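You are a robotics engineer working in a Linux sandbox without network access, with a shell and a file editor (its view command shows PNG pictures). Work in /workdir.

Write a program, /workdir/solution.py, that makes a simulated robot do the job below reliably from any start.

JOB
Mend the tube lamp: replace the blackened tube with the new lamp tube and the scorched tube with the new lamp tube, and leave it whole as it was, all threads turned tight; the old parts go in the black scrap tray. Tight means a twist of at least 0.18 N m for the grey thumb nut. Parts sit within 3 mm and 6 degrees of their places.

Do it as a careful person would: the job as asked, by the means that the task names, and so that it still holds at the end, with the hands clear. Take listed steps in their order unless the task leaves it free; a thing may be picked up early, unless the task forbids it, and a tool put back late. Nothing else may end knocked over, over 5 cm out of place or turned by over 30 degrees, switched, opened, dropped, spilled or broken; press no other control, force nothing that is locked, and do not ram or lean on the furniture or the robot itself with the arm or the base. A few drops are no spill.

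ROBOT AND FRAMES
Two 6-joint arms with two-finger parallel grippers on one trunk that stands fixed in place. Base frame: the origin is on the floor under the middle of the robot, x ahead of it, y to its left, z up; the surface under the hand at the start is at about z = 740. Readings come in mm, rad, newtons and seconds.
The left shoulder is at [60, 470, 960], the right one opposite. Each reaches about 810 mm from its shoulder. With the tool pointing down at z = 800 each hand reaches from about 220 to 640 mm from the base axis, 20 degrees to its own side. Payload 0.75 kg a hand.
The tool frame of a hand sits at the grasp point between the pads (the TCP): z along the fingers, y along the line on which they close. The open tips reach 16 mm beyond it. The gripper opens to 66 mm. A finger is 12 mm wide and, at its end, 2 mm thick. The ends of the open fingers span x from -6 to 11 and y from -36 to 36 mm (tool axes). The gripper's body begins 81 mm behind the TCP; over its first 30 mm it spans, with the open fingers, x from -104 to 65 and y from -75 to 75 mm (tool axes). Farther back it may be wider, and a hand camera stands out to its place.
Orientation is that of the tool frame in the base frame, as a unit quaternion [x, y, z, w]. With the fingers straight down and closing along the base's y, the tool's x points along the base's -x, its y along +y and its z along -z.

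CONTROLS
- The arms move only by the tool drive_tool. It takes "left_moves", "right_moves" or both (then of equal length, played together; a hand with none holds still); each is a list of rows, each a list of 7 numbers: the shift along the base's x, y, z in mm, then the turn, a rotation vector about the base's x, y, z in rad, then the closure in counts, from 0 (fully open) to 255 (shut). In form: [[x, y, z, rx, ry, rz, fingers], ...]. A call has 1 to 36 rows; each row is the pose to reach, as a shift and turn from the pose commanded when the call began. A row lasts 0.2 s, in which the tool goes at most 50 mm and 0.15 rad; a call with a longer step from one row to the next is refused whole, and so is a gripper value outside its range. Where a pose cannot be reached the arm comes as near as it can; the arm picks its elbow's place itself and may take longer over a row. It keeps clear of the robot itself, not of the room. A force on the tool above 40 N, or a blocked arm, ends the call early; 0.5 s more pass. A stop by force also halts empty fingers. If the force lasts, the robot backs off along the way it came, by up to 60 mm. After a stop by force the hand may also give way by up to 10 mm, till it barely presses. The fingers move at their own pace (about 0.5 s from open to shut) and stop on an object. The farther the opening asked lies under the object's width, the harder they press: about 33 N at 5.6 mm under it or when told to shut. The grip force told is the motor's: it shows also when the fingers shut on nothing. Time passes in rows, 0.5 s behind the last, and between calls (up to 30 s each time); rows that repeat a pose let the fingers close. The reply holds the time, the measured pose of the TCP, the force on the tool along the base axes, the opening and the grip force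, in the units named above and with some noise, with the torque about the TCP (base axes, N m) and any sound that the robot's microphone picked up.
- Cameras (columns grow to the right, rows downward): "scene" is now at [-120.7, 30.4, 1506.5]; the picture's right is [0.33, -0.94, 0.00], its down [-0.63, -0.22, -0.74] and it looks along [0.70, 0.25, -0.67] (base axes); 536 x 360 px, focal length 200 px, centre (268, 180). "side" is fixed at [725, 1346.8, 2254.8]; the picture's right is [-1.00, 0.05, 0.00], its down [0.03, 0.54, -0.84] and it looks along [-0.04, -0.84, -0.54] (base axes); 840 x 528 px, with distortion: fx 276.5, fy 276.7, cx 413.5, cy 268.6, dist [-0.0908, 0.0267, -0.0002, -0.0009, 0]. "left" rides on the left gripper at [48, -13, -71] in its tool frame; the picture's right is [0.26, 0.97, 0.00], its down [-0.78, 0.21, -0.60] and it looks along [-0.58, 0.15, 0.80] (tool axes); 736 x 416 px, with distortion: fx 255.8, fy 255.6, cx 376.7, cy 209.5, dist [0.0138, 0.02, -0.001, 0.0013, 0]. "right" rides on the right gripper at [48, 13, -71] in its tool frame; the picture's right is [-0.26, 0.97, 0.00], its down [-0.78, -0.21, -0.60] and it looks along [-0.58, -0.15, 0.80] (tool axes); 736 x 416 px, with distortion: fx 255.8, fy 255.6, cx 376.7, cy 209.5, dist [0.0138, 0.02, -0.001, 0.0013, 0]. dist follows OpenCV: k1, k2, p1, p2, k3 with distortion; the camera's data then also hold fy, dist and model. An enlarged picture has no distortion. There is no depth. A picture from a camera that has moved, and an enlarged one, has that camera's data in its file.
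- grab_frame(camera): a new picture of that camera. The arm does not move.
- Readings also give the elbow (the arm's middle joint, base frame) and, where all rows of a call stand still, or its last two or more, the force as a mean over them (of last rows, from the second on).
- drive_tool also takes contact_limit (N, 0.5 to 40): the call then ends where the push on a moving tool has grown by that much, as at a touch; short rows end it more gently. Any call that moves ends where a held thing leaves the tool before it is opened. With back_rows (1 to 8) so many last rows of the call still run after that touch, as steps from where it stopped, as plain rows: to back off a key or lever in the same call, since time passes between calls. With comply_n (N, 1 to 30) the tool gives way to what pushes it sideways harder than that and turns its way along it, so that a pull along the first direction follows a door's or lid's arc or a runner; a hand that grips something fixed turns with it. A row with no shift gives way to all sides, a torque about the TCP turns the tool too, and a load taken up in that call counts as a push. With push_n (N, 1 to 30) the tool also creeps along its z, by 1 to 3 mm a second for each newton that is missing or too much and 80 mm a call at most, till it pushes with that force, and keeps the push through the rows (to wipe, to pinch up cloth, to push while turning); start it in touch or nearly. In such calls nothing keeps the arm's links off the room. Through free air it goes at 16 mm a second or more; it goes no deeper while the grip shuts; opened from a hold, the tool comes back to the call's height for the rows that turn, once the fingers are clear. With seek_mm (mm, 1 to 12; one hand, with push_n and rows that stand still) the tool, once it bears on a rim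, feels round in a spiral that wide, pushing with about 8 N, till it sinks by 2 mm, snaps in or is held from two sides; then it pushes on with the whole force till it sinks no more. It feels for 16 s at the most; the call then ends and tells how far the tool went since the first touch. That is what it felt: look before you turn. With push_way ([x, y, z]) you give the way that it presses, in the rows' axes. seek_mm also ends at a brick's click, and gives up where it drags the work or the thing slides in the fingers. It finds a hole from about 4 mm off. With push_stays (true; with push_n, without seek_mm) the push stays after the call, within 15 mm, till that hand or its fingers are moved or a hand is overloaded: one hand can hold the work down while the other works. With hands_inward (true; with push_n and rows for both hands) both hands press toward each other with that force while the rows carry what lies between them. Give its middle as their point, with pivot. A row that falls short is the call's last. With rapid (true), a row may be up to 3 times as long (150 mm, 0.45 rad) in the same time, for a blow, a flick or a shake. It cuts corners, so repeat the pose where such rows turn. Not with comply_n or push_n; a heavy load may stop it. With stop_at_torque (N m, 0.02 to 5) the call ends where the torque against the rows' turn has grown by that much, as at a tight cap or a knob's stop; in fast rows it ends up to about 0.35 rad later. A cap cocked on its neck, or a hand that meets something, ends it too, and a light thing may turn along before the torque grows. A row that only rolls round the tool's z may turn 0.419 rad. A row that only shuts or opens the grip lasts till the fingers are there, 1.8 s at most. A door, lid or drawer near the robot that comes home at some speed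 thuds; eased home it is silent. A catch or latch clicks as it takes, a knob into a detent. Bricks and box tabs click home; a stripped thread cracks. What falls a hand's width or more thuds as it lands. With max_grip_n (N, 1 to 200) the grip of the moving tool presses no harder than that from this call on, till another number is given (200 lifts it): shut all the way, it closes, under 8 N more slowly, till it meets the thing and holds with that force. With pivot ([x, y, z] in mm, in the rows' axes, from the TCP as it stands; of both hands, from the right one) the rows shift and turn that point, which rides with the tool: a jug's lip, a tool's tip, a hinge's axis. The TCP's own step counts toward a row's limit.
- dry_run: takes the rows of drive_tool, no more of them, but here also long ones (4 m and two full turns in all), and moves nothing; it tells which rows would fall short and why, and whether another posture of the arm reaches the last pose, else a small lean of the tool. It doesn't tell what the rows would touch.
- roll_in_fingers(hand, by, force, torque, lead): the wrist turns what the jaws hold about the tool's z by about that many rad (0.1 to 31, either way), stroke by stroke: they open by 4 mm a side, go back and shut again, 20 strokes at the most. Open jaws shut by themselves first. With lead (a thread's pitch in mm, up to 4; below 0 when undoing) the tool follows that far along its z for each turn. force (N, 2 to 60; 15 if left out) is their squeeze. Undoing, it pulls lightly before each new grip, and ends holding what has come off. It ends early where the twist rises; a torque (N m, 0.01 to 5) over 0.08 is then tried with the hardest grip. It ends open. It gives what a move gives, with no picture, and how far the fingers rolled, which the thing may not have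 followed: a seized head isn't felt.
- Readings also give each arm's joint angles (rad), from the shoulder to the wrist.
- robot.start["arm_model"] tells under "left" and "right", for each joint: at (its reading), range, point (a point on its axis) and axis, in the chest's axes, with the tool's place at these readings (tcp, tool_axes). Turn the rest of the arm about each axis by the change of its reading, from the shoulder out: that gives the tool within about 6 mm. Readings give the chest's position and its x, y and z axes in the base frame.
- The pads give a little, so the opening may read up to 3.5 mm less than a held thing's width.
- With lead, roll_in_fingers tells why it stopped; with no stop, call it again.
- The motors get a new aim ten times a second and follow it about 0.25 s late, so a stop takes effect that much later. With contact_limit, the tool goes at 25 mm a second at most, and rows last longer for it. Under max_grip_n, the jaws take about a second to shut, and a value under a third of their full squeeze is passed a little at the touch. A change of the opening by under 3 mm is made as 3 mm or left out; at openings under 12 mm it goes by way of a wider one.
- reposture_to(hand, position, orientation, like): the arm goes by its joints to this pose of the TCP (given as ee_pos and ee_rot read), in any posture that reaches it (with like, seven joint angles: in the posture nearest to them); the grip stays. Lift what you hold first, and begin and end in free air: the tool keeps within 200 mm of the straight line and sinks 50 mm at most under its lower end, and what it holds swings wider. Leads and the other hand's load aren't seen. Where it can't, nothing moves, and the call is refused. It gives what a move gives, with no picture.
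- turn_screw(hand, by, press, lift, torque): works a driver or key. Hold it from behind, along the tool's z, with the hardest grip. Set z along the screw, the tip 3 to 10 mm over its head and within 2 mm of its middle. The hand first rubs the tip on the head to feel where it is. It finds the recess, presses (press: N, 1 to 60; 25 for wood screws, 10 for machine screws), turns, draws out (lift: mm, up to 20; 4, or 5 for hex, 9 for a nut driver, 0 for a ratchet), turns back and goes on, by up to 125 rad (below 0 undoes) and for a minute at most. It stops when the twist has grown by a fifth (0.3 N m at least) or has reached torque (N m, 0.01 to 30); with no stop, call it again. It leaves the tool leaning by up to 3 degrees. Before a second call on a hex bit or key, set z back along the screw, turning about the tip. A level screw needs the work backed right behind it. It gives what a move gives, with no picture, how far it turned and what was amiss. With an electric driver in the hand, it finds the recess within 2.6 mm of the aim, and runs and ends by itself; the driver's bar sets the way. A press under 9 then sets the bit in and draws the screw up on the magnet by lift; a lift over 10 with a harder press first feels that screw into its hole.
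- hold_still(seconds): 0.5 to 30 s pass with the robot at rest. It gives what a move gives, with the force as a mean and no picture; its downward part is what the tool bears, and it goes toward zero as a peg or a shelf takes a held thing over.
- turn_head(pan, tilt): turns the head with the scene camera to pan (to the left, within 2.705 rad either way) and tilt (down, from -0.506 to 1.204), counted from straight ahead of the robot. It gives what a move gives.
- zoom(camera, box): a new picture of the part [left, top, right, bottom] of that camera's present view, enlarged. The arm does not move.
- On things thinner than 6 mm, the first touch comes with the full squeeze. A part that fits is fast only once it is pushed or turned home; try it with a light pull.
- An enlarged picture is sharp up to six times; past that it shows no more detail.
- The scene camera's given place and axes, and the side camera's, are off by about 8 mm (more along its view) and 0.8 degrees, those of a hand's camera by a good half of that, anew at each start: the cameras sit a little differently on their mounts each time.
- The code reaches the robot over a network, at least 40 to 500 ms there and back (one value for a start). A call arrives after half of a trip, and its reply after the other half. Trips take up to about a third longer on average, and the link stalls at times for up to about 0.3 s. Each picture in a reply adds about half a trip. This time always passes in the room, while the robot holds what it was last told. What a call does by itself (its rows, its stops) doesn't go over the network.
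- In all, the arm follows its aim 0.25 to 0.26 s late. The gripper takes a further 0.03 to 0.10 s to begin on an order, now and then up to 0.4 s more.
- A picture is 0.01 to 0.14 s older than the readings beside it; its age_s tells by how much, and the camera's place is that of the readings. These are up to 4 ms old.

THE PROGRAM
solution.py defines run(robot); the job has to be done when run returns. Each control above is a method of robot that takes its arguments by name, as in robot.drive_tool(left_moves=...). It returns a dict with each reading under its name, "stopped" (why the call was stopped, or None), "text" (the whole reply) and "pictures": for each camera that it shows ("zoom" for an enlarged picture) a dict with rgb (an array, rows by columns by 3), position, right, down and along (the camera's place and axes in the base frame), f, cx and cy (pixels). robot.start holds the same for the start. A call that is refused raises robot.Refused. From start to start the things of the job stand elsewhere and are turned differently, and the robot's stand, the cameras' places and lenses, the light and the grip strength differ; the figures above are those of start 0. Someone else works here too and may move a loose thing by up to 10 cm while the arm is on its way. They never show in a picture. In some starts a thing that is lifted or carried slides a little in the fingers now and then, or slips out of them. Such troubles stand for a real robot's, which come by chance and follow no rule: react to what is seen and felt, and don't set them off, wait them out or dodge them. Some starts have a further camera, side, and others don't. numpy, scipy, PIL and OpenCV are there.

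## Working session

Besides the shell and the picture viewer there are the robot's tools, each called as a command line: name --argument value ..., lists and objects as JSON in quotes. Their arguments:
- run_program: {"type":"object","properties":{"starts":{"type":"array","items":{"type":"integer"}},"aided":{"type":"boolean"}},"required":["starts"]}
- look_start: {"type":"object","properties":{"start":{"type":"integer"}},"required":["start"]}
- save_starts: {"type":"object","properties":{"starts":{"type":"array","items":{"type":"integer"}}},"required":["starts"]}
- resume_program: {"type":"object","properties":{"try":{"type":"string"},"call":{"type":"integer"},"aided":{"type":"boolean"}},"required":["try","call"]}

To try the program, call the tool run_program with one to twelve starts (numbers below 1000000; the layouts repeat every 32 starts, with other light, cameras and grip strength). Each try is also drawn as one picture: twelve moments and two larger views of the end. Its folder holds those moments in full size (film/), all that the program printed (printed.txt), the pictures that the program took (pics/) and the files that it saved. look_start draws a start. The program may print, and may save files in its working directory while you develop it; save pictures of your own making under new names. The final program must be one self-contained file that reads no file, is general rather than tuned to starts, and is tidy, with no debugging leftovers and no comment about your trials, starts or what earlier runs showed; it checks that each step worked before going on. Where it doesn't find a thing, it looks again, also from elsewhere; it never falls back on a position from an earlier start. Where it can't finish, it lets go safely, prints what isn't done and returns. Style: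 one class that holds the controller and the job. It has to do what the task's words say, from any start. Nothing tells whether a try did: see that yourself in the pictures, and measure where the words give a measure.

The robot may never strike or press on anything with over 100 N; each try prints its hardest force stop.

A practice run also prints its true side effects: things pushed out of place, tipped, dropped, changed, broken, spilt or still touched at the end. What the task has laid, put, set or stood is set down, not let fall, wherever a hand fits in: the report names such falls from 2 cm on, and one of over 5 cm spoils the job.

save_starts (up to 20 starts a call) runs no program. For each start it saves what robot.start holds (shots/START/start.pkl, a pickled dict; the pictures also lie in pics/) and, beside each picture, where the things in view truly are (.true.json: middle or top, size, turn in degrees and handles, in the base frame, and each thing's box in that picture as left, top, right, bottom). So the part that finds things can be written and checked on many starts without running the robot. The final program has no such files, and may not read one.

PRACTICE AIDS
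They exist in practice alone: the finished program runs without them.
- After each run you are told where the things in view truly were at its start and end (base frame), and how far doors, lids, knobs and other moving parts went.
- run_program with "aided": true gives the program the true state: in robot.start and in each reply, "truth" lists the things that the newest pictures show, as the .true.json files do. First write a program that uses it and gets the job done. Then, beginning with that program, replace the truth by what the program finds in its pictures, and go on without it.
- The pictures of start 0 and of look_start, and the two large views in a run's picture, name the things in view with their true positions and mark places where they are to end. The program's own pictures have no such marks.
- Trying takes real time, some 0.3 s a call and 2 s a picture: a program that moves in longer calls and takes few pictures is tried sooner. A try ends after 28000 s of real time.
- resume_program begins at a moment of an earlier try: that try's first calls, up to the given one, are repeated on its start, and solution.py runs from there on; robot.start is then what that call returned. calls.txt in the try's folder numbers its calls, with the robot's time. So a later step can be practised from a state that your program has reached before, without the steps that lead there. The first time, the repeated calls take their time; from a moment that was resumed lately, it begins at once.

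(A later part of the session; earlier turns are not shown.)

```bash
cd /workdir && sed -n 279,345p src/g_job.py && cat src/e_find.py
```

```text
                self.grasp(arm, plate)
                plate.mounted, self.lamp.shape = False, plate.bare
                self.move(arm, shift(z=24) @ self.tool(arm), shift(z=60) @ self.tool(arm), speed=25, free=False)
                self.fix_held(arm)
            else:
                self.pick(arm, plate, grip)
        self.put_down(arm, place)
        self.set_loose(plate, True)
        self.park(arm)

    def plate_sits(self, arm, plate):
        """Take the hand up from a plate, and see on the way whether it lies level and all the way down."""
        lamp = shift(z=arm.rise) @ resting(self.lamp)
        for _ in range(3):
            self.move(arm, shift(z=23) @ self.tool(arm), speed=60)
            view = self.look(arm)
            part = self.askew(view, plate, locate(view, plate.shape, lamp, (4, 4, 3, 1, 1.5, 1.5), 12), lamp)
            block(view, apply(part.pose, corners(*np.array(plate.box) + [[-1, -1, 25], [1, 1, -14]])))
            frame = locate(view, open_lamp(), lamp, (2, 2, 1, 0.3, 0.3, 1), 12)
            offset = about(-90 * Z, inverse(frame.pose) @ part.pose)
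            offset = np.r_[offset[:3, 3], np.degrees(rotvec(offset))]
            print("   sits", offset[:3], offset[3:], frame.spread[:3], part.spread[:3], f"{frame.share:.2f} {frame.support:.0f} {part.share:.2f}")  #D
            self.tubes("sits", "lamp " + plate.name)  #D
            if part.share > 0.7 and (abs(offset) < 1.7 + 1.5 * (frame.spread + part.spread)).all():
                return True
        return False

    def seat_plate(self, arm, plate, nudge):
        """Lead a plate along its way into the seat; tell whether it went all the way down."""
        self.fix_held(arm)
        seat = levelled(self.lamp.pose, FLANGE * Z) @ shift(*nudge)
        goals = [seat @ pose @ inverse(arm.held) for pose, _, _ in plate.way]
        self.move(arm, goals[0], speed=25, free=False)
        self.settle(arm, goals[0], 0.7)
        self.show(arm, f"lead {about(-90 * Z, inverse(seat) @ self.tool(arm) @ arm.held)[:3, 3]}", seat)  #D
        for goal, (_, push, slack) in list(zip(goals, plate.way))[1:]:
            self.move(arm, goal, speed=12, spin=0.1, free=False, force=seat[:3, :3] @ push)
            o = about(-90 * Z, inverse(seat) @ self.tool(arm) @ arm.held); self.show(arm, f"way {o[:3, 3]} {np.degrees(rotvec(o))} short {self.tool(arm)[2, 3] - goal[2, 3]:.1f}", seat)  #D
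            if self.tool(arm)[2, 3] > goal[2, 3] + slack:
                self.move(arm, shift(z=5) @ goals[0], speed=25, free=False)
                return False
        return True

    def refit_plate(self, plate):
        """Put a plate back. It hides the lamp from the hand, so the lamp is looked at beforehand."""
        lamp = self.lamp
        if self.holder_of(plate) or norm((plate.pose - lamp.pose)[:2, 3]) < 130:
            self.remove_plate(plate)
        arm, grip = self.choose_grip(plate, resting(plate), resting(lamp))
        self.hover(arm, lamp, shift(z=45) @ grip, plate.width + 22)
        rise = arm.rise
        self.pick(arm, plate, grip)
        self.travel(arm, lamp.pose @ shift(z=55) @ inverse(arm.held))
        if not any(self.seat_plate(arm, plate, nudge) for nudge in 1.4 * NUDGES):
            raise InterruptedError(f"the {plate.name} doesn't go down")
        self.let_go(arm)
        plate.level, arm.rise = TABLE, rise
        self.set_loose(plate, False)
        if not self.plate_sits(arm, plate):
            raise InterruptedError(f"the {plate.name} doesn't sit in its place")
        plate.mounted, lamp.shape = True, plate.covered
        self.park(arm)

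    # ---- tubes

    def make_tube(self, name, pose):
        return make_thing(name, tube_model(), TUBE_BOX, pose, width=BASE_WIDTH, squeeze=200, slip=(0.7, 4, 4, 4, 1, 1),

    # ---- finding things

    def fits_in(self, views, shape, low, high, yaws, cell=4.0, floor=TABLE, doubt=(10, 10, 6, 2, 2, 4), swing=False):
        """All fits of a model that stands somewhere in a region, the best first."""
        fits = []
        for view in views:
            for guess in search(view, shape, low, high, yaws, cell, 2 if len(views) > 1 else 5, floor):
                fits.append(locate(view, shape, guess, doubt, 10, swing))
                fits[-1].view = view
        return sorted(fits, key=lambda fit: -fit.score)

    def survey(self):
        """Look over the table, find the lamp and calibrate both arms on it."""
        for arm in self.arms:
            self.jump(arm, hand([290, -560 * arm.sign, 1060], 0))
        for arm in self.arms:
            self.views += self.overlook(arm)
        shape, doubt = closed_lamp(), (20, 20, 20, 4, 4, 4)
        fits = self.fits_in(self.views[3:7] + self.views[-4:], shape, (280, -200), (620, 480),
                             np.arange(-170, -9, 4.0), doubt=doubt, swing=True)
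        if fits[0].share < 0.65:
            raise RuntimeError("the lamp is not to be seen")
        self.lamp = make_thing("lamp", shape, LAMP_BOX, on_table(*fits[0].pose[:2, 3], yaw_of(fits[0].pose)))
        fixes = [(fit.view.arm, fit.view.q, inverse(fit.view.tool) @ fit.pose) for fit in fits
                 if fit.share > 0.65 and fit.score > fits[0].score / 2 and norm((fit.pose - fits[0].pose)[:3, 3]) < 120]
        for arm in self.arms:
            self.calibrate_joints(fixes)
            for pose in self.viewpoints(arm, apply(self.lamp.pose, [0, 20, FLANGE]), 7, (170, 300), 930):
                self.jump(arm, pose)
                view = self.look(arm)
                self.views.append(view)
                fit = locate(view, shape, self.lamp.pose, doubt, 45, True)
                if fit.share > 0.65 and fit.support > 60:
                    fixes.append((arm, view.q, inverse(view.tool) @ fit.pose))
                    self.calibrate_joints(fixes)
            self.park(arm)
        print(np.degrees(self.left.offsets), np.degrees(self.right.offsets), self.lamp.pose[:2, 3], yaw_of(self.lamp.pose), len(fixes))  #D
        for view in self.views:
            view.tool = forward(view.arm, view.q + view.arm.offsets)
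            view.pose = view.tool @ view.arm.camera

    def map_table(self):
        """Find the trays, the table's edges and whatever else stands on it."""
        own = [[view for view in self.views if view.arm is arm] for arm in self.arms]
        trays = []
        for name, shape, views, low, high in (("tube tray", stock_model(), own[0][:5], (280, 200), (640, 780)),
                                              ("scrap tray", scrap_model(), own[1][:5], (280, -580), (660, -20))):
            fit = self.fits_in(views, shape, low, high, np.arange(-180, 0, 5.0))[0]
            if fit.share < 0.7:
                raise RuntimeError(f"the {name} is not to be seen")
            trays.append(make_thing(name, shape, TRAY_BOX, on_table(*fit.pose[:2, 3], yaw_of(fit.pose))))
        self.stock, self.scrap = trays
        self.scrap.cover = 0.5
        likeness = np.concatenate([wood_likeness(views, self.lamp.pose) for views in own])
        votes, looks = (likeness > 0.55).sum(0), np.isfinite(likeness).sum(0)
        wood = (votes > 0) & (votes >= 0.5 * looks) | (looks == 0) & footprint(self.lamp.pose, LAMP_BOX, 70)
        wood |= footprint(self.lamp.pose, LAMP_BOX, 12)
        rows = np.flatnonzero(wood[:, 30:80].mean(1) > 0.7)
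        top = np.zeros_like(wood)
        top[rows[0]:rows[-1] + 1, np.flatnonzero(wood[rows].mean(0) > 0.5)[0]:] = True
        clutter = top & ~wood & (MAP_POINTS[..., 0] > 500)
        for tray in trays:
            clutter &= ~footprint(tray.pose, TRAY_BOX, 25)
        self.from_edge = depths(top)
        self.from_clutter = depths(cv2.morphologyEx(clutter.astype(np.uint8), cv2.MORPH_OPEN, np.ones((9, 9))) == 0)
        self.views = []

    def look_past(self, arm):
        """A view in which what the hand carries is blanked out."""
        view = self.look(arm)
        if arm.thing:
            block(view, apply(view.tool @ arm.held, corners(*np.array(arm.thing.box) + [[-2], [2]])))
        return view

    def is_apart(self, thing, pose):
        """Whether a place is not that of another thing of the same kind, be it loose or in the lamp."""
        others = [(other.box, other.pose) for other in self.loose if other is not thing]
        others += [(TUBE_BOX, self.lamp.pose @ SOCKETS[k]) for k in self.filled]
        others += [(NUT_BOX, self.stud(nut.arm, nut.side)) for nut in self.nuts if nut.mounted]
        middle = middle_of(thing, pose)
        return all(norm(middle_of(thing, other) - middle) > 17 for box, other in others if box == thing.box)

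    def in_place(self, view, thing, reach):
        """The best fit of a thing where it was last known to be."""
        level = resting(thing)
        guesses = [level] + [thing.pose] * bool(thing.pose[2, 2] < 0.9993 or abs(thing.pose - level)[2, 3] > 6)
        return best_of(locate(view, thing.shape, guess, STANDING, reach) for guess in guesses)

    def fix(self, arm, thing, reach=25):
        """Correct a thing's place from where the hand is now; tell whether it is seen there.

        A poor fit is also tried farther along the thing's edges, in case it was moved."""
        view, level = self.look_past(arm), resting(thing)
        fit = self.in_place(view, thing, reach)
        if fit.share < 0.9:
            fit = self.askew(view, thing, fit, level)
        if fit.share < 0.85:
            for step in np.concatenate([np.outer((-75, -50, -25, 25, 50, 75), axis) for axis in (X, Y)]):
                rival = locate(view, thing.shape, level @ shift(*step), STANDING, 25)
                better = rival.share > max(fit.share + 0.05, 0.75) and rival.score > fit.score + 3
                if better and self.is_apart(thing, rival.pose):
                    fit = rival
        self.debug("fix " + thing.name, view, thing.shape, fit, thing.pose)  #D
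        if not self.believe(thing, fit):
            return False
        arm.rise = np.clip((apply(fit.pose, thing.shape.centre) - apply(level, thing.shape.centre))[2], -5, 5)
        return True

    def refine(self, arm, thing, reach, doubt):
        """Like fix, for a thing that this hand has just seen from nearby."""
        view = self.look_past(arm)
        fit = locate(view, thing.shape, shift(z=arm.rise) @ resting(thing), doubt, reach)
        self.debug("refine " + thing.name, view, thing.shape, fit, thing.pose)  #D
        return self.believe(thing, fit)

    def believe(self, thing, fit):
        """Take a fit for the thing's place if it is a good one; tell whether it is."""
        seen = fit.share > 0.55 and fit.support > 8 and fit.spread[:2].max() < 3.6 and self.is_apart(thing, fit.pose)
        if seen:
            thing.pose = fit.pose
        return seen

    def askew(self, view, thing, fit, near):
        """The fit, or a clearly better one of the thing lying tilted near a pose."""
        guesses = [near @ about(thing.shape.centre, rotation(np.radians(tilt))) for tilt in thing.tilts]
        rivals = [locate(view, thing.shape, guess, (8, 8, 8, 4, 4, 4), 25) for guess in guesses]
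        return best_of([fit] + [rival for rival in rivals if rival.score > fit.score + 4])

    def find(self, arm, thing):
        """Search for a thing round its last known place, from above and from other sides; wider after each mishap."""
        size, reach = norm(np.subtract(*thing.box)[:2]), 150 + 40 * self.tries
        middle = facing(arm, shift(*middle_of(thing, resting(thing))))
        yaws = yaw_of(thing.pose) + np.arange(-thing.swing, thing.swing + 1, 5.0)
        levels = [thing.level] + [TABLE + floor for floor in thing.floors if abs(TABLE + floor - thing.level) > 6]
        beside = [side * arm.sign * Y for side in (230, 170, -230, -170)]
        for offset in beside if arm.thing else reach * np.array([ZERO, 0.85 * Y, -0.85 * Y, -0.6 * X, 0.6 * X]):
            pose = self.aimed(arm, apply(middle, offset), 110 + reach + 0.4 * size)
            if pose is None or pose[2, 3] < CARRY_LEVEL - 30:
                continue
            self.travel(arm, pose)
            if not arm.thing and arm.opening < OPEN:
                self.grip(arm, OPEN)
            view = self.look_past(arm)
            for other in thing.shuns:
                block(view, apply(other.pose, corners(*other.box)))
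            fits = [fit for level in levels
                    for fit in self.fits_in([view], thing.shape, thing.pose[:2, 3] - reach, thing.pose[:2, 3] + reach,
                                             yaws, 1 + size / 120, level, (10, 10, 3, 2, 2, 4))]
            fits.append(self.in_place(view, thing, 12))
            fits[-1].score += 8 * (fits[-1].share > 0.85)
            fits = sorted((fit for fit in fits if self.is_apart(thing, fit.pose)), key=lambda fit: -fit.score)
            fits += [self.askew(view, thing, fit, fit.pose) for fit in fits[:3] if fits[0].share < 0.9]
            fit = best_of(fit for fit in fits if fit.spread[:2].max() < 3.6 and self.is_apart(thing, fit.pose))
            if fit: self.debug("find " + thing.name, view, thing.shape, fit, thing.pose)  #D
            if fit and fit.share > 0.72 and fit.support > 8 and fit.cover > thing.cover:
                thing.pose, level = fit.pose, levelled(fit.pose, thing.shape.centre)[2, 3]
                if thing.floors and abs(level - thing.level) > 5:
                    thing.level = level
                return
        raise InterruptedError(f"the {thing.name} is not to be seen")

    def fix_held(self, arm):
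        """Measure how the thing lies in the fingers. A larger slip is believed only where it fits clearly better."""
        view, thing = self.look(arm), arm.thing
        guess = view.tool @ between_pads(arm.held)
        fit = locate(view, thing.shape, guess, np.minimum(thing.slip, (2, 2, 1, 0.6, 0.6, 0.6)), 10)
        tilted = [view.tool @ about(PAD, turn(Y, tilt)) @ between_pads(arm.held) for tilt in (0, -6, 6)]
        slipped = best_of(locate(view, thing.shape, pose, thing.slip, 25) for pose in tilted)
        if slipped.score > fit.score + 1: print(f"      loose {slipped.score:.1f} {slipped.share:.2f} tight {fit.score:.1f} {fit.share:.2f}")  #D
        if slipped.score > fit.score + 4:
            fit = slipped
        self.debug("held " + thing.name, view, thing.shape, fit, guess)  #D
        if fit.share > 0.5:
            arm.held = inverse(view.tool) @ fit.pose

    # ---- taking and leaving things

    def hover(self, arm, thing, relative, opening=None):
        """Bring the hand to a pose that is tied to a thing, and see the thing from there."""
        for _ in range(3):
            self.travel(arm, thing.pose @ relative)
            if opening is not None and opening != arm.opening:
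                self.grip(arm, opening)
            expected = thing.pose
            if not self.fix(arm, thing):
                self.find(arm, thing)
            elif norm(difference(thing.pose @ relative, expected @ relative)[:3]) < 15:
                return
        raise InterruptedError(f"the {thing.name} is not where it seemed to be")

    def close_in(self, arm, thing, grip, opening, back=70):
        """Put the open fingers round a grip on a thing, looking on the way down.

        If the arm is too short to follow the thing's slant, it is taken as if it lay level."""
        self.hover(arm, thing, grip @ shift(z=-back), opening)
        if stretch(arm, shift(z=45) @ thing.pose @ grip) > REACH:
            grip = inverse(thing.pose) @ levelled(thing.pose, grip[:3, 3]) @ grip
        if stretch(arm, thing.pose @ grip) > REACH + 5:
            raise InterruptedError(f"the {thing.name} is out of this grip's reach")
        for heights, speed in (((22,), 70), ((6, 0), 40)):
            expected = thing.pose @ grip
            self.move(arm, *[shift(z=height) @ expected for height in heights], speed=speed)
            if not self.fix(arm, thing, 15) or norm(difference(thing.pose @ grip, expected)[:3]) > 9:
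                raise InterruptedError(f"the {thing.name} has gone from its place")
        self.settle(arm, thing.pose @ grip, 1.0)
        self.show(arm, "closed in", thing.pose @ grip)  #D
        miss = difference(thing.pose @ grip, self.tool(arm))
        if norm(miss[:2]) > 4 or not -4 < miss[2] < 5:
            raise InterruptedError(f"the fingers don't get round the {thing.name}")

    def grasp(self, arm, thing):
        if abs(self.grip(arm, 0, thing.squeeze) - thing.width) > 3.5:
            raise InterruptedError(f"the fingers missed the {thing.name}")
        arm.thing, arm.held = thing, between_pads(inverse(self.tool(arm)) @ thing.pose)
        self.show(arm, "grasped " + thing.name, thing.pose)  #D

    def pick(self, arm, thing, grip):
        """Lift a thing that lies free."""
        self.close_in(arm, thing, grip, min(thing.width + 20, 44))
        self.grasp(arm, thing)
        self.move(arm, shift(z=45) @ self.tool(arm), speed=50)
        self.fix_held(arm)

    def let_go(self, arm, room=16):
        """Stop pushing and open the fingers by so much."""
        self.relax(arm)
        if arm.thing:
            arm.thing.pose, arm.thing = self.tool(arm) @ arm.held, None
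        self.grip(arm, min(self.width(arm) + room, OPEN))

    def put_down(self, arm, place, room=16):
        """Carry the thing to a place, lower it until it rests there and leave it."""
        thing = arm.thing
        self.travel(arm, shift(z=35) @ place @ inverse(arm.held))
        self.fix_held(arm)
        goal = place @ inverse(arm.held)
        self.move(arm, shift(z=7) @ goal, speed=50)
        thing.level = place[2, 3]
        for depth in range(1, 17, 3):
            self.move(arm, shift(z=-depth) @ goal, speed=15, free=False)
            self.show(arm, f"down {depth}", goal)  #D
            if self.tool(arm)[2, 3] > goal[2, 3] - depth + 2.5:
                break
        else:
            raise InterruptedError(f"the {thing.name} finds nothing to rest on")
        self.let_go(arm, room)
        self.move(arm, shift(z=45) @ self.tool(arm), speed=60)
```

```bash
cd /workdir && cat src/d_ctl.py
```

```text
# ---------------------------------------------------------------- the controller and the job

# A mishap after which a step is tried again raises InterruptedError; the other troubles end the job.
TROUBLES = (InterruptedError, RuntimeError, ValueError, LookupError)
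OPEN = 66.0
TIGHT, FIRM = 0.24, 0.30
CARRY_LEVEL = 935.0
SWEEPS = {"left": [(420, 720), (600, 620), (420, 500), (600, 380), (430, 300), (440, 150), (430, 0)],
          "right": [(420, -450), (600, -300), (420, -200), (620, -60), (430, -40), (440, 120)]}
STANDING = (6, 6, 2.5, 0.5, 0.5, 2)
HANDOVER = shift(370, 0, 1080) @ turn(Y, 10) @ turn(X, -90)
BASE_GRIP = pinch([0, -12, -7], 90, 25)
GLASS_GRIP = turn(Y, 180) @ pinch([0, -65, -6], 90, 20)
DROOP = shift(y=-3) @ turn(X, 3.5)
NUT_GRIP = pinch([0, 0, 3], 0)
LEANS = (0, 10, -10, 20, -20, 30)
NUDGES = np.array([ZERO, ZERO, Y, -Y, X, -X])
TILTS = [angle * axis for axis in (X, Y) for angle in (-16, -6, 6, 16)]

# The ways into the seats: poses, each with a push and with how far above it the plate may come to a halt.
# The reflector goes in by one corner, and is squared by the seat's walls.
HOOD_WAY = [(tipped(0, -0.5, 36), ZERO, 0), (tipped(0, -0.5, 24), ZERO, 5), (tipped(0, -0.5, 14), ZERO, 5),
            (tipped(0, 0, -3), ZERO, 5.5)]
REFLECTOR_WAY = [(tipped(1.2, 1.2, 14, 2.7, 2), ZERO, 0), (tipped(1.2, 1.2, 5, 2.7, 2), ZERO, 2.7),
                 (tipped(-1.5, 1.2, 5, 2.7, 2), -2.5 * X, 2.7), (tipped(-1, 1.2, 1, 2.7, -0.5), -1.5 * X, 5.5),
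                 (tipped(0, -2, 1, 2.7), -3 * Y, 5.5), (tipped(0, -1, -3), -1.5 * Y, 5.5)]


def make_thing(name, shape, box, pose, **handling):
    """level: the height at which its frame rests; floors: where else it may land, over the table; swing: how far
    it may turn unseen; tilts: how it may lie askew; shuns: what it may be mistaken for; cover: how much of it
    a search has to see. handling: grips, width, squeeze, slip (in the fingers) and so on."""
    usual = dict(floors=(), swing=60, tilts=(), shuns=(), cover=0.33, mounted=False, socket=None)
    return Record(name=name, shape=shape, box=box, pose=pose, level=pose[2, 3], **{**usual, **handling})


def resting(thing):
    """Where a thing would be if it stood level on what it last rested on."""
    pose = levelled(thing.pose, thing.shape.centre)
    return shift(z=thing.level - pose[2, 3]) @ pose


def middle_of(thing, pose):
    return apply(pose, np.mean(thing.box, 0))


class Mender:
    def __init__(self, robot):
        self.robot = robot
        self.reading = robot.start
        self.left, self.right = self.make_arm("left", -1), self.make_arm("right", 1)
        self.arms = [self.left, self.right]
        self.lamp = self.hood = self.reflector = self.stock = self.scrap = None
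        self.loose, self.nuts, self.filled = [], [], set(range(len(SOCKETS)))
        self.views = []
        self.replies = ""
        self.tries = 0

    def make_arm(self, name, sign):
        arm = Record(name=name, sign=sign, shoulder=np.array([60.0, -470.0 * sign, 960.0]), opening=OPEN,
                     thing=None, held=None, synced=False, rise=0.0, driven=np.zeros(6, bool),
                     offsets=np.zeros(6), way=np.zeros(6), give=np.zeros(6), bias=np.zeros((2, 6)))
        picture = self.robot.start["pictures"].get(name) or self.robot.grab_frame(camera=name)["pictures"][name]
        camera = shift(*picture["position"])
        camera[:3, :3] = Rotation.from_matrix(np.c_[picture["right"], picture["down"], picture["along"]]).as_matrix()
        arm.camera = inverse(self.read_pose(arm)) @ camera
        arm.command = self.joints(arm)
        return arm

    # ---- readings

    def call(self, control, **arguments):
        try:
            self.reading = getattr(self.robot, control)(**arguments)
        except self.robot.Refused as refusal:
            raise InterruptedError(f"the robot refused {control} ({refusal})") from refusal
        self.replies += self.reading["text"]
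        return self.reading

    def read_pose(self, arm):
        pose = shift(*self.reading[arm.name + "_ee_pos"])
        pose[:3, :3] = Rotation.from_quat(self.reading[arm.name + "_ee_rot"]).as_matrix()
        return pose

    def joints(self, arm):
        """The joints' readings, made finer with the TCP's."""
        q = np.array(self.reading[arm.name + "_joint angles"])[JOINTS]
        slope = jacobian(arm, q)[:3]
        rest = self.reading[arm.name + "_ee_pos"] - forward(arm, q)[:3, 3]
        return q + slope.T @ np.linalg.solve(slope @ slope.T + 4e4 * np.eye(3), rest)

    def width(self, arm):
        return self.reading[arm.name + "_gripper_width"]

    def tool(self, arm):
        """The tool's true pose, as far as the joints' offsets are known."""
        return forward(arm, self.joints(arm) + arm.offsets)

    def margin(self, arm, poses):
        """How far the arm stays from its limits (rad, or 100 mm of its reach) at a pose or at each of a stack."""
        q = solve(arm, poses) - arm.offsets
        return np.minimum(np.minimum(q - JOINT_LOW, JOINT_HIGH - q).min(-1), (REACH - stretch(arm, poses)) / 100)

    def lifted_margin(self, arm, poses, lift=50):
        return np.minimum(self.margin(arm, poses), self.margin(arm, shift(z=lift) @ poses))

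    # ---- motion

    def lag(self, arm, q, way):
        """How far each joint comes to rest from its command after moving the given way."""
        load = gravity(q)
        sag = [0.0005, 0.001, 0.007, 0, 0.0005, 0] + load * [0, 0.048, 0, 0, 0.015, 0]
        friction = [0.0025, 0.002, 0.004, 0.0025, 0.004, 0.0035] + abs(load) * [0, 0.03, 0.011, 0, 0, 0]
        return sag - way * friction + (arm.bias[0] * (1 - way) + arm.bias[1] * (1 + way)) / 2

    def commands(self, arm, path, force=(0, 0, 0)):
        """Joint commands that lead the joints along a path in spite of sag and friction, and end with a push."""
        anchor = self.joints(arm)
        lag = anchor - arm.command + arm.give
        give = jacobian(arm, path[-1])[:3].T @ force / 1000 / STIFFNESS
        arm.driven = np.zeros(6, bool)
        result = []
        for q, share in zip(path, ease(len(path))):
            moved = abs(q - anchor) > 0.0012
            arm.way = np.where(moved, np.sign(q - anchor), arm.way)
            arm.driven |= moved
            lag = np.where(moved, self.lag(arm, q, arm.way), lag)
            anchor = np.where(moved, q, anchor)
            result.append(q - lag + arm.give + share * (give - arm.give))
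        arm.give = give
        return result

    def send(self, arm, commands, openings=None, **options):
        """Play joint commands and openings as rows, in as many calls as that takes."""
        rows, last, swing = [], arm.command, 0.42 if options.get("rapid") else 0.14
        for q, opening in zip(commands, openings or [arm.opening] * len(commands)):
            step = difference(forward(arm, q), forward(arm, last))
            parts = int(max(norm(step[:3]) / 45, norm(step[3:]) / swing)) + 1
            rows += [(last + (q - last) * (k + 1) / parts, opening) for k in range(parts)]
            last = q
        while rows:
            origin, moves, spin = forward(arm, arm.command), [], np.zeros(3)
            for q, opening in rows[:36]:
                step = difference(forward(arm, q), origin)
                if norm(step[3:]) > 1 and step[3:] @ spin < 0:
                    step[3:] -= 2 * np.pi * unit(step[3:])
                if moves and norm(step[3:] - spin) > 1.06 * swing:
                    break
                spin = step[3:]
                moves.append([*map(float, step), float(np.clip(255 * (1 - opening / OPEN), 0, 255))])
            reply = self.call("drive_tool", **{arm.name + "_moves": moves}, **options)
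            (arm.command, arm.opening), rows = rows[len(moves) - 1], rows[len(moves):]
            stopped = self.arms if reply["stopped"] else [arm] * ("out of reach" in reply["text"])
            for each in stopped:
                each.command, each.give, each.synced = self.joints(each), np.zeros(6), False
            self.check_hold(arm)
            if stopped:
                raise InterruptedError(f"the {arm.name} arm was stopped")

    def check_path(self, arm, path):
        """Raise InterruptedError if a joint path would bring the hand up against the other one."""
        gaps = hand_gaps([forward(arm, q + arm.offsets) for q in path], [self.tool(self.arms[arm is self.left])])
        if gaps.min() < 35: print("      gap", gaps.min().round())  #D
        if gaps.min() < min(14, gaps[0] - 3):
            raise InterruptedError("the hands are in each other's way")

    def check_hold(self, arm):
        """Raise InterruptedError if what the hand carried has left it."""
        thing = arm.thing
        if thing and self.width(arm) < thing.width - 5:
            thing.pose, arm.thing = self.tool(arm) @ arm.held, None
            raise InterruptedError(f"the {thing.name} slipped out of the fingers")

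    def route(self, arm, start, goal, speed, spin):
        """Joint angles along a straight line, with the wrist turning the way that its limits allow."""
        q0, q1 = start + arm.offsets, solve(arm, goal)
        origin = forward(arm, q0)[:3, 3]
        count = int(np.ceil(5 * max(norm(goal[:3, 3] - origin) / speed, abs(q1 - q0)[[0, 3, 5]].max() / spin,
                                    norm(difference(goal, forward(arm, q0))[3:]) / spin))) + 2
        path = []
        for share in ease(count):
            q = q0 + share * (q1 - q0)
            pose = forward(arm, q)
            pose[:3, 3] = origin + share * (goal[:3, 3] - origin)
            q += (solve(arm, pose) - q + np.pi) % (2 * np.pi) - np.pi
            end = JOINT_END if q[4] > JOINT_LOW[4] else np.inf  # with a straight wrist only the two rolls' sum counts
            path.append(np.clip(q - arm.offsets, -end, end))
        return path

    def move(self, arm, *goals, speed=140, spin=0.45, free=True, force=(0, 0, 0), **options):
        path = [self.joints(arm)]
        for goal in goals:
            path += self.route(arm, path[-1], goal, speed, spin)
        self.check_path(arm, path)
        self.send(arm, self.commands(arm, path[1:], force), **options)
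        self.note(arm, path[-1], free)  #D
        if free:
            error = np.clip(self.joints(arm) - path[-1], -0.012, 0.012)
            for k, way in enumerate(SIDES):
                arm.bias[k] += 0.15 * error * (arm.driven & (arm.way == way))

    def settle(self, arm, goal, within):
        """Move till the hand rests at a goal. The joints stick and slip, so each further try is content with less."""
        for slack in 1 + 0.6 * np.arange(6):
            error = difference(goal, self.tool(arm)) / slack
            if norm(error[:3]) < within and norm(error[3:]) < 0.012:
                break
            self.move(arm, goal, speed=30)

    def jump(self, arm, goal):
        """Go by the joints through free air; this also makes the command known."""
        q = solve(arm, goal) - arm.offsets
        command = self.commands(arm, [q])[0]
        pose = forward(arm, command)
        self.call("reposture_to", hand=arm.name, position=pose[:3, 3].tolist(),
                  orientation=Rotation.from_matrix(pose[:3, :3]).as_quat().tolist(),
                  like=np.insert(command, 2, 0).tolist())
        arm.command, arm.synced = command, True
        self.note(arm, q, "jump")  #D
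        self.check_hold(arm)

    def travel(self, arm, goal):
        """Go to a goal by way of a level that clears everything on the table."""
        here = self.tool(arm)
        raised = [within_reach(arm, shift(z=max(CARRY_LEVEL - pose[2, 3], 0)) @ pose) for pose in (here, goal)]
        if not arm.synced:
            self.move(arm, raised[0])
            self.jump(arm, self.tool(arm))
        elif norm(goal[:2, 3] - here[:2, 3]) < 25 and norm(difference(goal, here)[3:]) < 0.3:
            raised = []
        self.move(arm, *[pose for pose in raised if pose[2, 3] < CARRY_LEVEL + 1], within_reach(arm, goal))

    def play(self, arm, *parts, **options):
        """One call made of joint paths, of poses to go to slowly and of openings for the fingers."""
        path, openings, opening = [self.joints(arm)], [], arm.opening
        for part in parts:
            if np.isscalar(part):
                part, opening = path[-1:] * 2, part
            elif isinstance(part, np.ndarray):
                part = self.route(arm, path[-1], part, 40, 0.45)
            path += part
            openings += [opening] * len(part)
        self.send(arm, self.commands(arm, path[1:]), openings, **options)

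    def press(self, arm, force):
        """Make the hand push with a force on what it touches, whatever it pushed with before."""
        q = self.joints(arm)
        slope = jacobian(arm, q)
        arm.way = np.clip(np.linalg.solve(slope, np.r_[unit(force), 0, 0, 0]) / 0.0003, -1, 1)
        arm.give = slope[:3].T @ force / 1000 / STIFFNESS
        goal = q - self.lag(arm, q, arm.way) + arm.give
        self.send(arm, [arm.command + share * (goal - arm.command) for share in ease(4)])

    def relax(self, arm):
        self.press(arm, np.zeros(3))

    def shove(self, arm, goal, beyond, force):
        """One brisk push: the hand is sent beyond a goal for a moment, and ends pushing there with a force."""
        far, near = (solve(arm, pose) - arm.offsets for pose in (shift(*beyond) @ goal, goal))
        command = self.commands(arm, [far], force)[0]
        self.send(arm, [command] + [command + near - far] * 2)

    def twist(self, arm):
        """The torque, in N m, that holds the wrist back from where it was told to roll."""
        q = self.joints(arm)
        return (STIFFNESS * arm.way * (arm.command + self.lag(arm, q, arm.way) - q))[5]

    def grip(self, arm, opening, force=None):
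        options = {} if force is None else {"max_grip_n": force}
        self.send(arm, [arm.command] * 2, [opening] * 2, **options)
        return self.width(arm)

    def park(self, arm):
        self.travel(arm, hand([290, -560 * arm.sign, 1060], 0))

    # ---- seeing

    def look(self, arm, masked=True):
        picture = self.robot.grab_frame(camera=arm.name)["pictures"][arm.name]
        tool = self.tool(arm)
        view = make_view(picture, tool @ arm.camera)
        view.arm, view.q, view.tool, view.width = arm, self.joints(arm), tool, self.width(arm)
        view.picture = picture  #D
        if masked:
            self.mask_fingers(view)
        return view

    def mask_fingers(self, view):
        for hull in finger_hulls(view.width):
            block(view, apply(view.tool, hull))

    def calibrate_camera(self, arm, views, narrow):
        """Find how the camera sits on the hand from the edges of the open fingers.

        A view of them half shut tells the true fit from those that follow a wrong edge."""
        def refit(start):
            return track(views, shape, shift(), (6, 6, 6, 0.5, 0.5, 0.5), (8, 5, 3), start)

        def worth(fit):
            return fit.score + 3 * track([narrow], half_shut, fit.pose, (0.2, 0.2, 0.2, 0.05, 0.05, 0.05), (3,)).score

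        shape, half_shut = finger_model(views[0].width), finger_model(narrow.width)
        for view in (*views, narrow):
            view.pose = arm.camera
        sight = unit(PAD - arm.camera[:3, 3])
        fit = max((refit(locate(view, fingers, shift(*depth * sight), (3, 3, 3, 0.6, 0.6, 0.6), 35).pose)
                   for view, fingers in ((views[0], shape), (views[-1], shape), (narrow, half_shut))
                   for depth in range(-16, 17, 8)), key=worth)
        fit = max((refit(fit.pose @ shift(0, y, z)) for y in (-2, 0, 2) for z in (-4, 0, 4)), key=worth)
        print(arm.name, "camera", (inverse(fit.pose) @ arm.camera)[:3, 3], round(fit.share, 2), round((worth(fit) - fit.score) / 3))  #D
        arm.camera = inverse(fit.pose) @ arm.camera
        for view in views:
            view.pose = view.tool @ arm.camera
            self.mask_fingers(view)

    def calibrate_joints(self, fixes):
        """Fit the joints' offsets and the lamp's place to sightings of the lamp."""
        def residuals(x):
            lamp, offsets = on_table(*x[12:]), {"left": x[:6], "right": x[6:12]}
            rows = [x[:12] / 0.06]
            for arm, q, relative in fixes:
                seen = forward(arm, q + offsets[arm.name]) @ relative
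                error = difference(lamp @ shift(z=FLANGE), seen @ shift(z=FLANGE))
                rows.append(np.r_[error[:3] / 1.5, error[3:] / 0.005])
            return np.concatenate(rows)
        start = np.r_[self.left.offsets, self.right.offsets, self.lamp.pose[:2, 3], yaw_of(self.lamp.pose)]
        x = least_squares(residuals, least_squares(residuals, start, loss="soft_l1").x, loss="cauchy", f_scale=2).x
        self.left.offsets, self.right.offsets, self.lamp.pose = x[:6], x[6:12], on_table(*x[12:])

    def viewpoints(self, arm, target, count, distances, floor):
        """Well spread tool poses from which the camera sees a point from above, clear of the fingers."""
        random = np.random.default_rng(0)
        sight = unit(np.array([-0.3, -0.13 * arm.sign, 0.93]))
        across = unit(np.cross(target - arm.shoulder, Z))
        poses = []
        for lean in (20, 35, 50, 65):
            for _ in range(600):
                pose = (turn(across, random.uniform(-10, lean)) @ turn(np.cross(across, Z), random.uniform(-15, 15))
                        @ hand([0, 0, 0], random.uniform(-160, 160)))
                line_of_sight = pose[:3, :3] @ sight
                pose[:3, 3] = target - random.uniform(*distances) * line_of_sight - apply(pose, arm.camera[:3, 3])
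                free = pose[2, 3] > floor and pose[0, 3] > 200
                if free and line_of_sight[2] < -0.55 and self.margin(arm, pose) > 0.08:
                    poses.append(pose)
            if len(poses) > 80:
                break
        if not poses:
            return []
        angles = np.array([solve(arm, pose) for pose in poses]) * [2, 2, 1.5, 1, 1, 0.5]
        chosen = [int(np.linalg.norm(angles - angles.mean(0), axis=1).argmin())]
        while len(chosen) < min(count, len(poses)):
            chosen.append(int(np.linalg.norm(angles[:, None] - angles[chosen], axis=2).min(1).argmax()))
        return [poses[k] for k in sorted(chosen, key=lambda k: angles[k, 5])]

    def aimed(self, arm, target, distance):
        """A tool pose from which the camera sees a point between the fingers, from as high above as it can."""
        sight = unit(np.array([-0.36, -0.13 * arm.sign, 0.92]))
        outward = np.degrees(np.arctan2(*(target - arm.shoulder)[1::-1]))
        for lean in range(-20, 60, 5):
            pose = hand([0, 0, 0], outward, lean)
            pose[:3, 3] = target - apply(pose, arm.camera[:3, 3] + distance * sight)
            if self.margin(arm, pose) > 0.1:
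                return pose
        return None

    def overlook(self, arm):
        """Views of the table on an arm's side, with which the hand's camera is also calibrated."""
        poses = [self.aimed(arm, np.array([*target, TABLE + 50]), 460) for target in SWEEPS[arm.name]]
        views = []
        for pose in poses:
            if pose is not None and pose[2, 3] > 980:
                self.jump(arm, pose)
                views.append(self.look(arm, masked=False))
        self.grip(arm, 20)
        narrow = self.look(arm, masked=False)
        self.grip(arm, OPEN)
        self.park(arm)
        self.calibrate_camera(arm, views, narrow)
        return views
```

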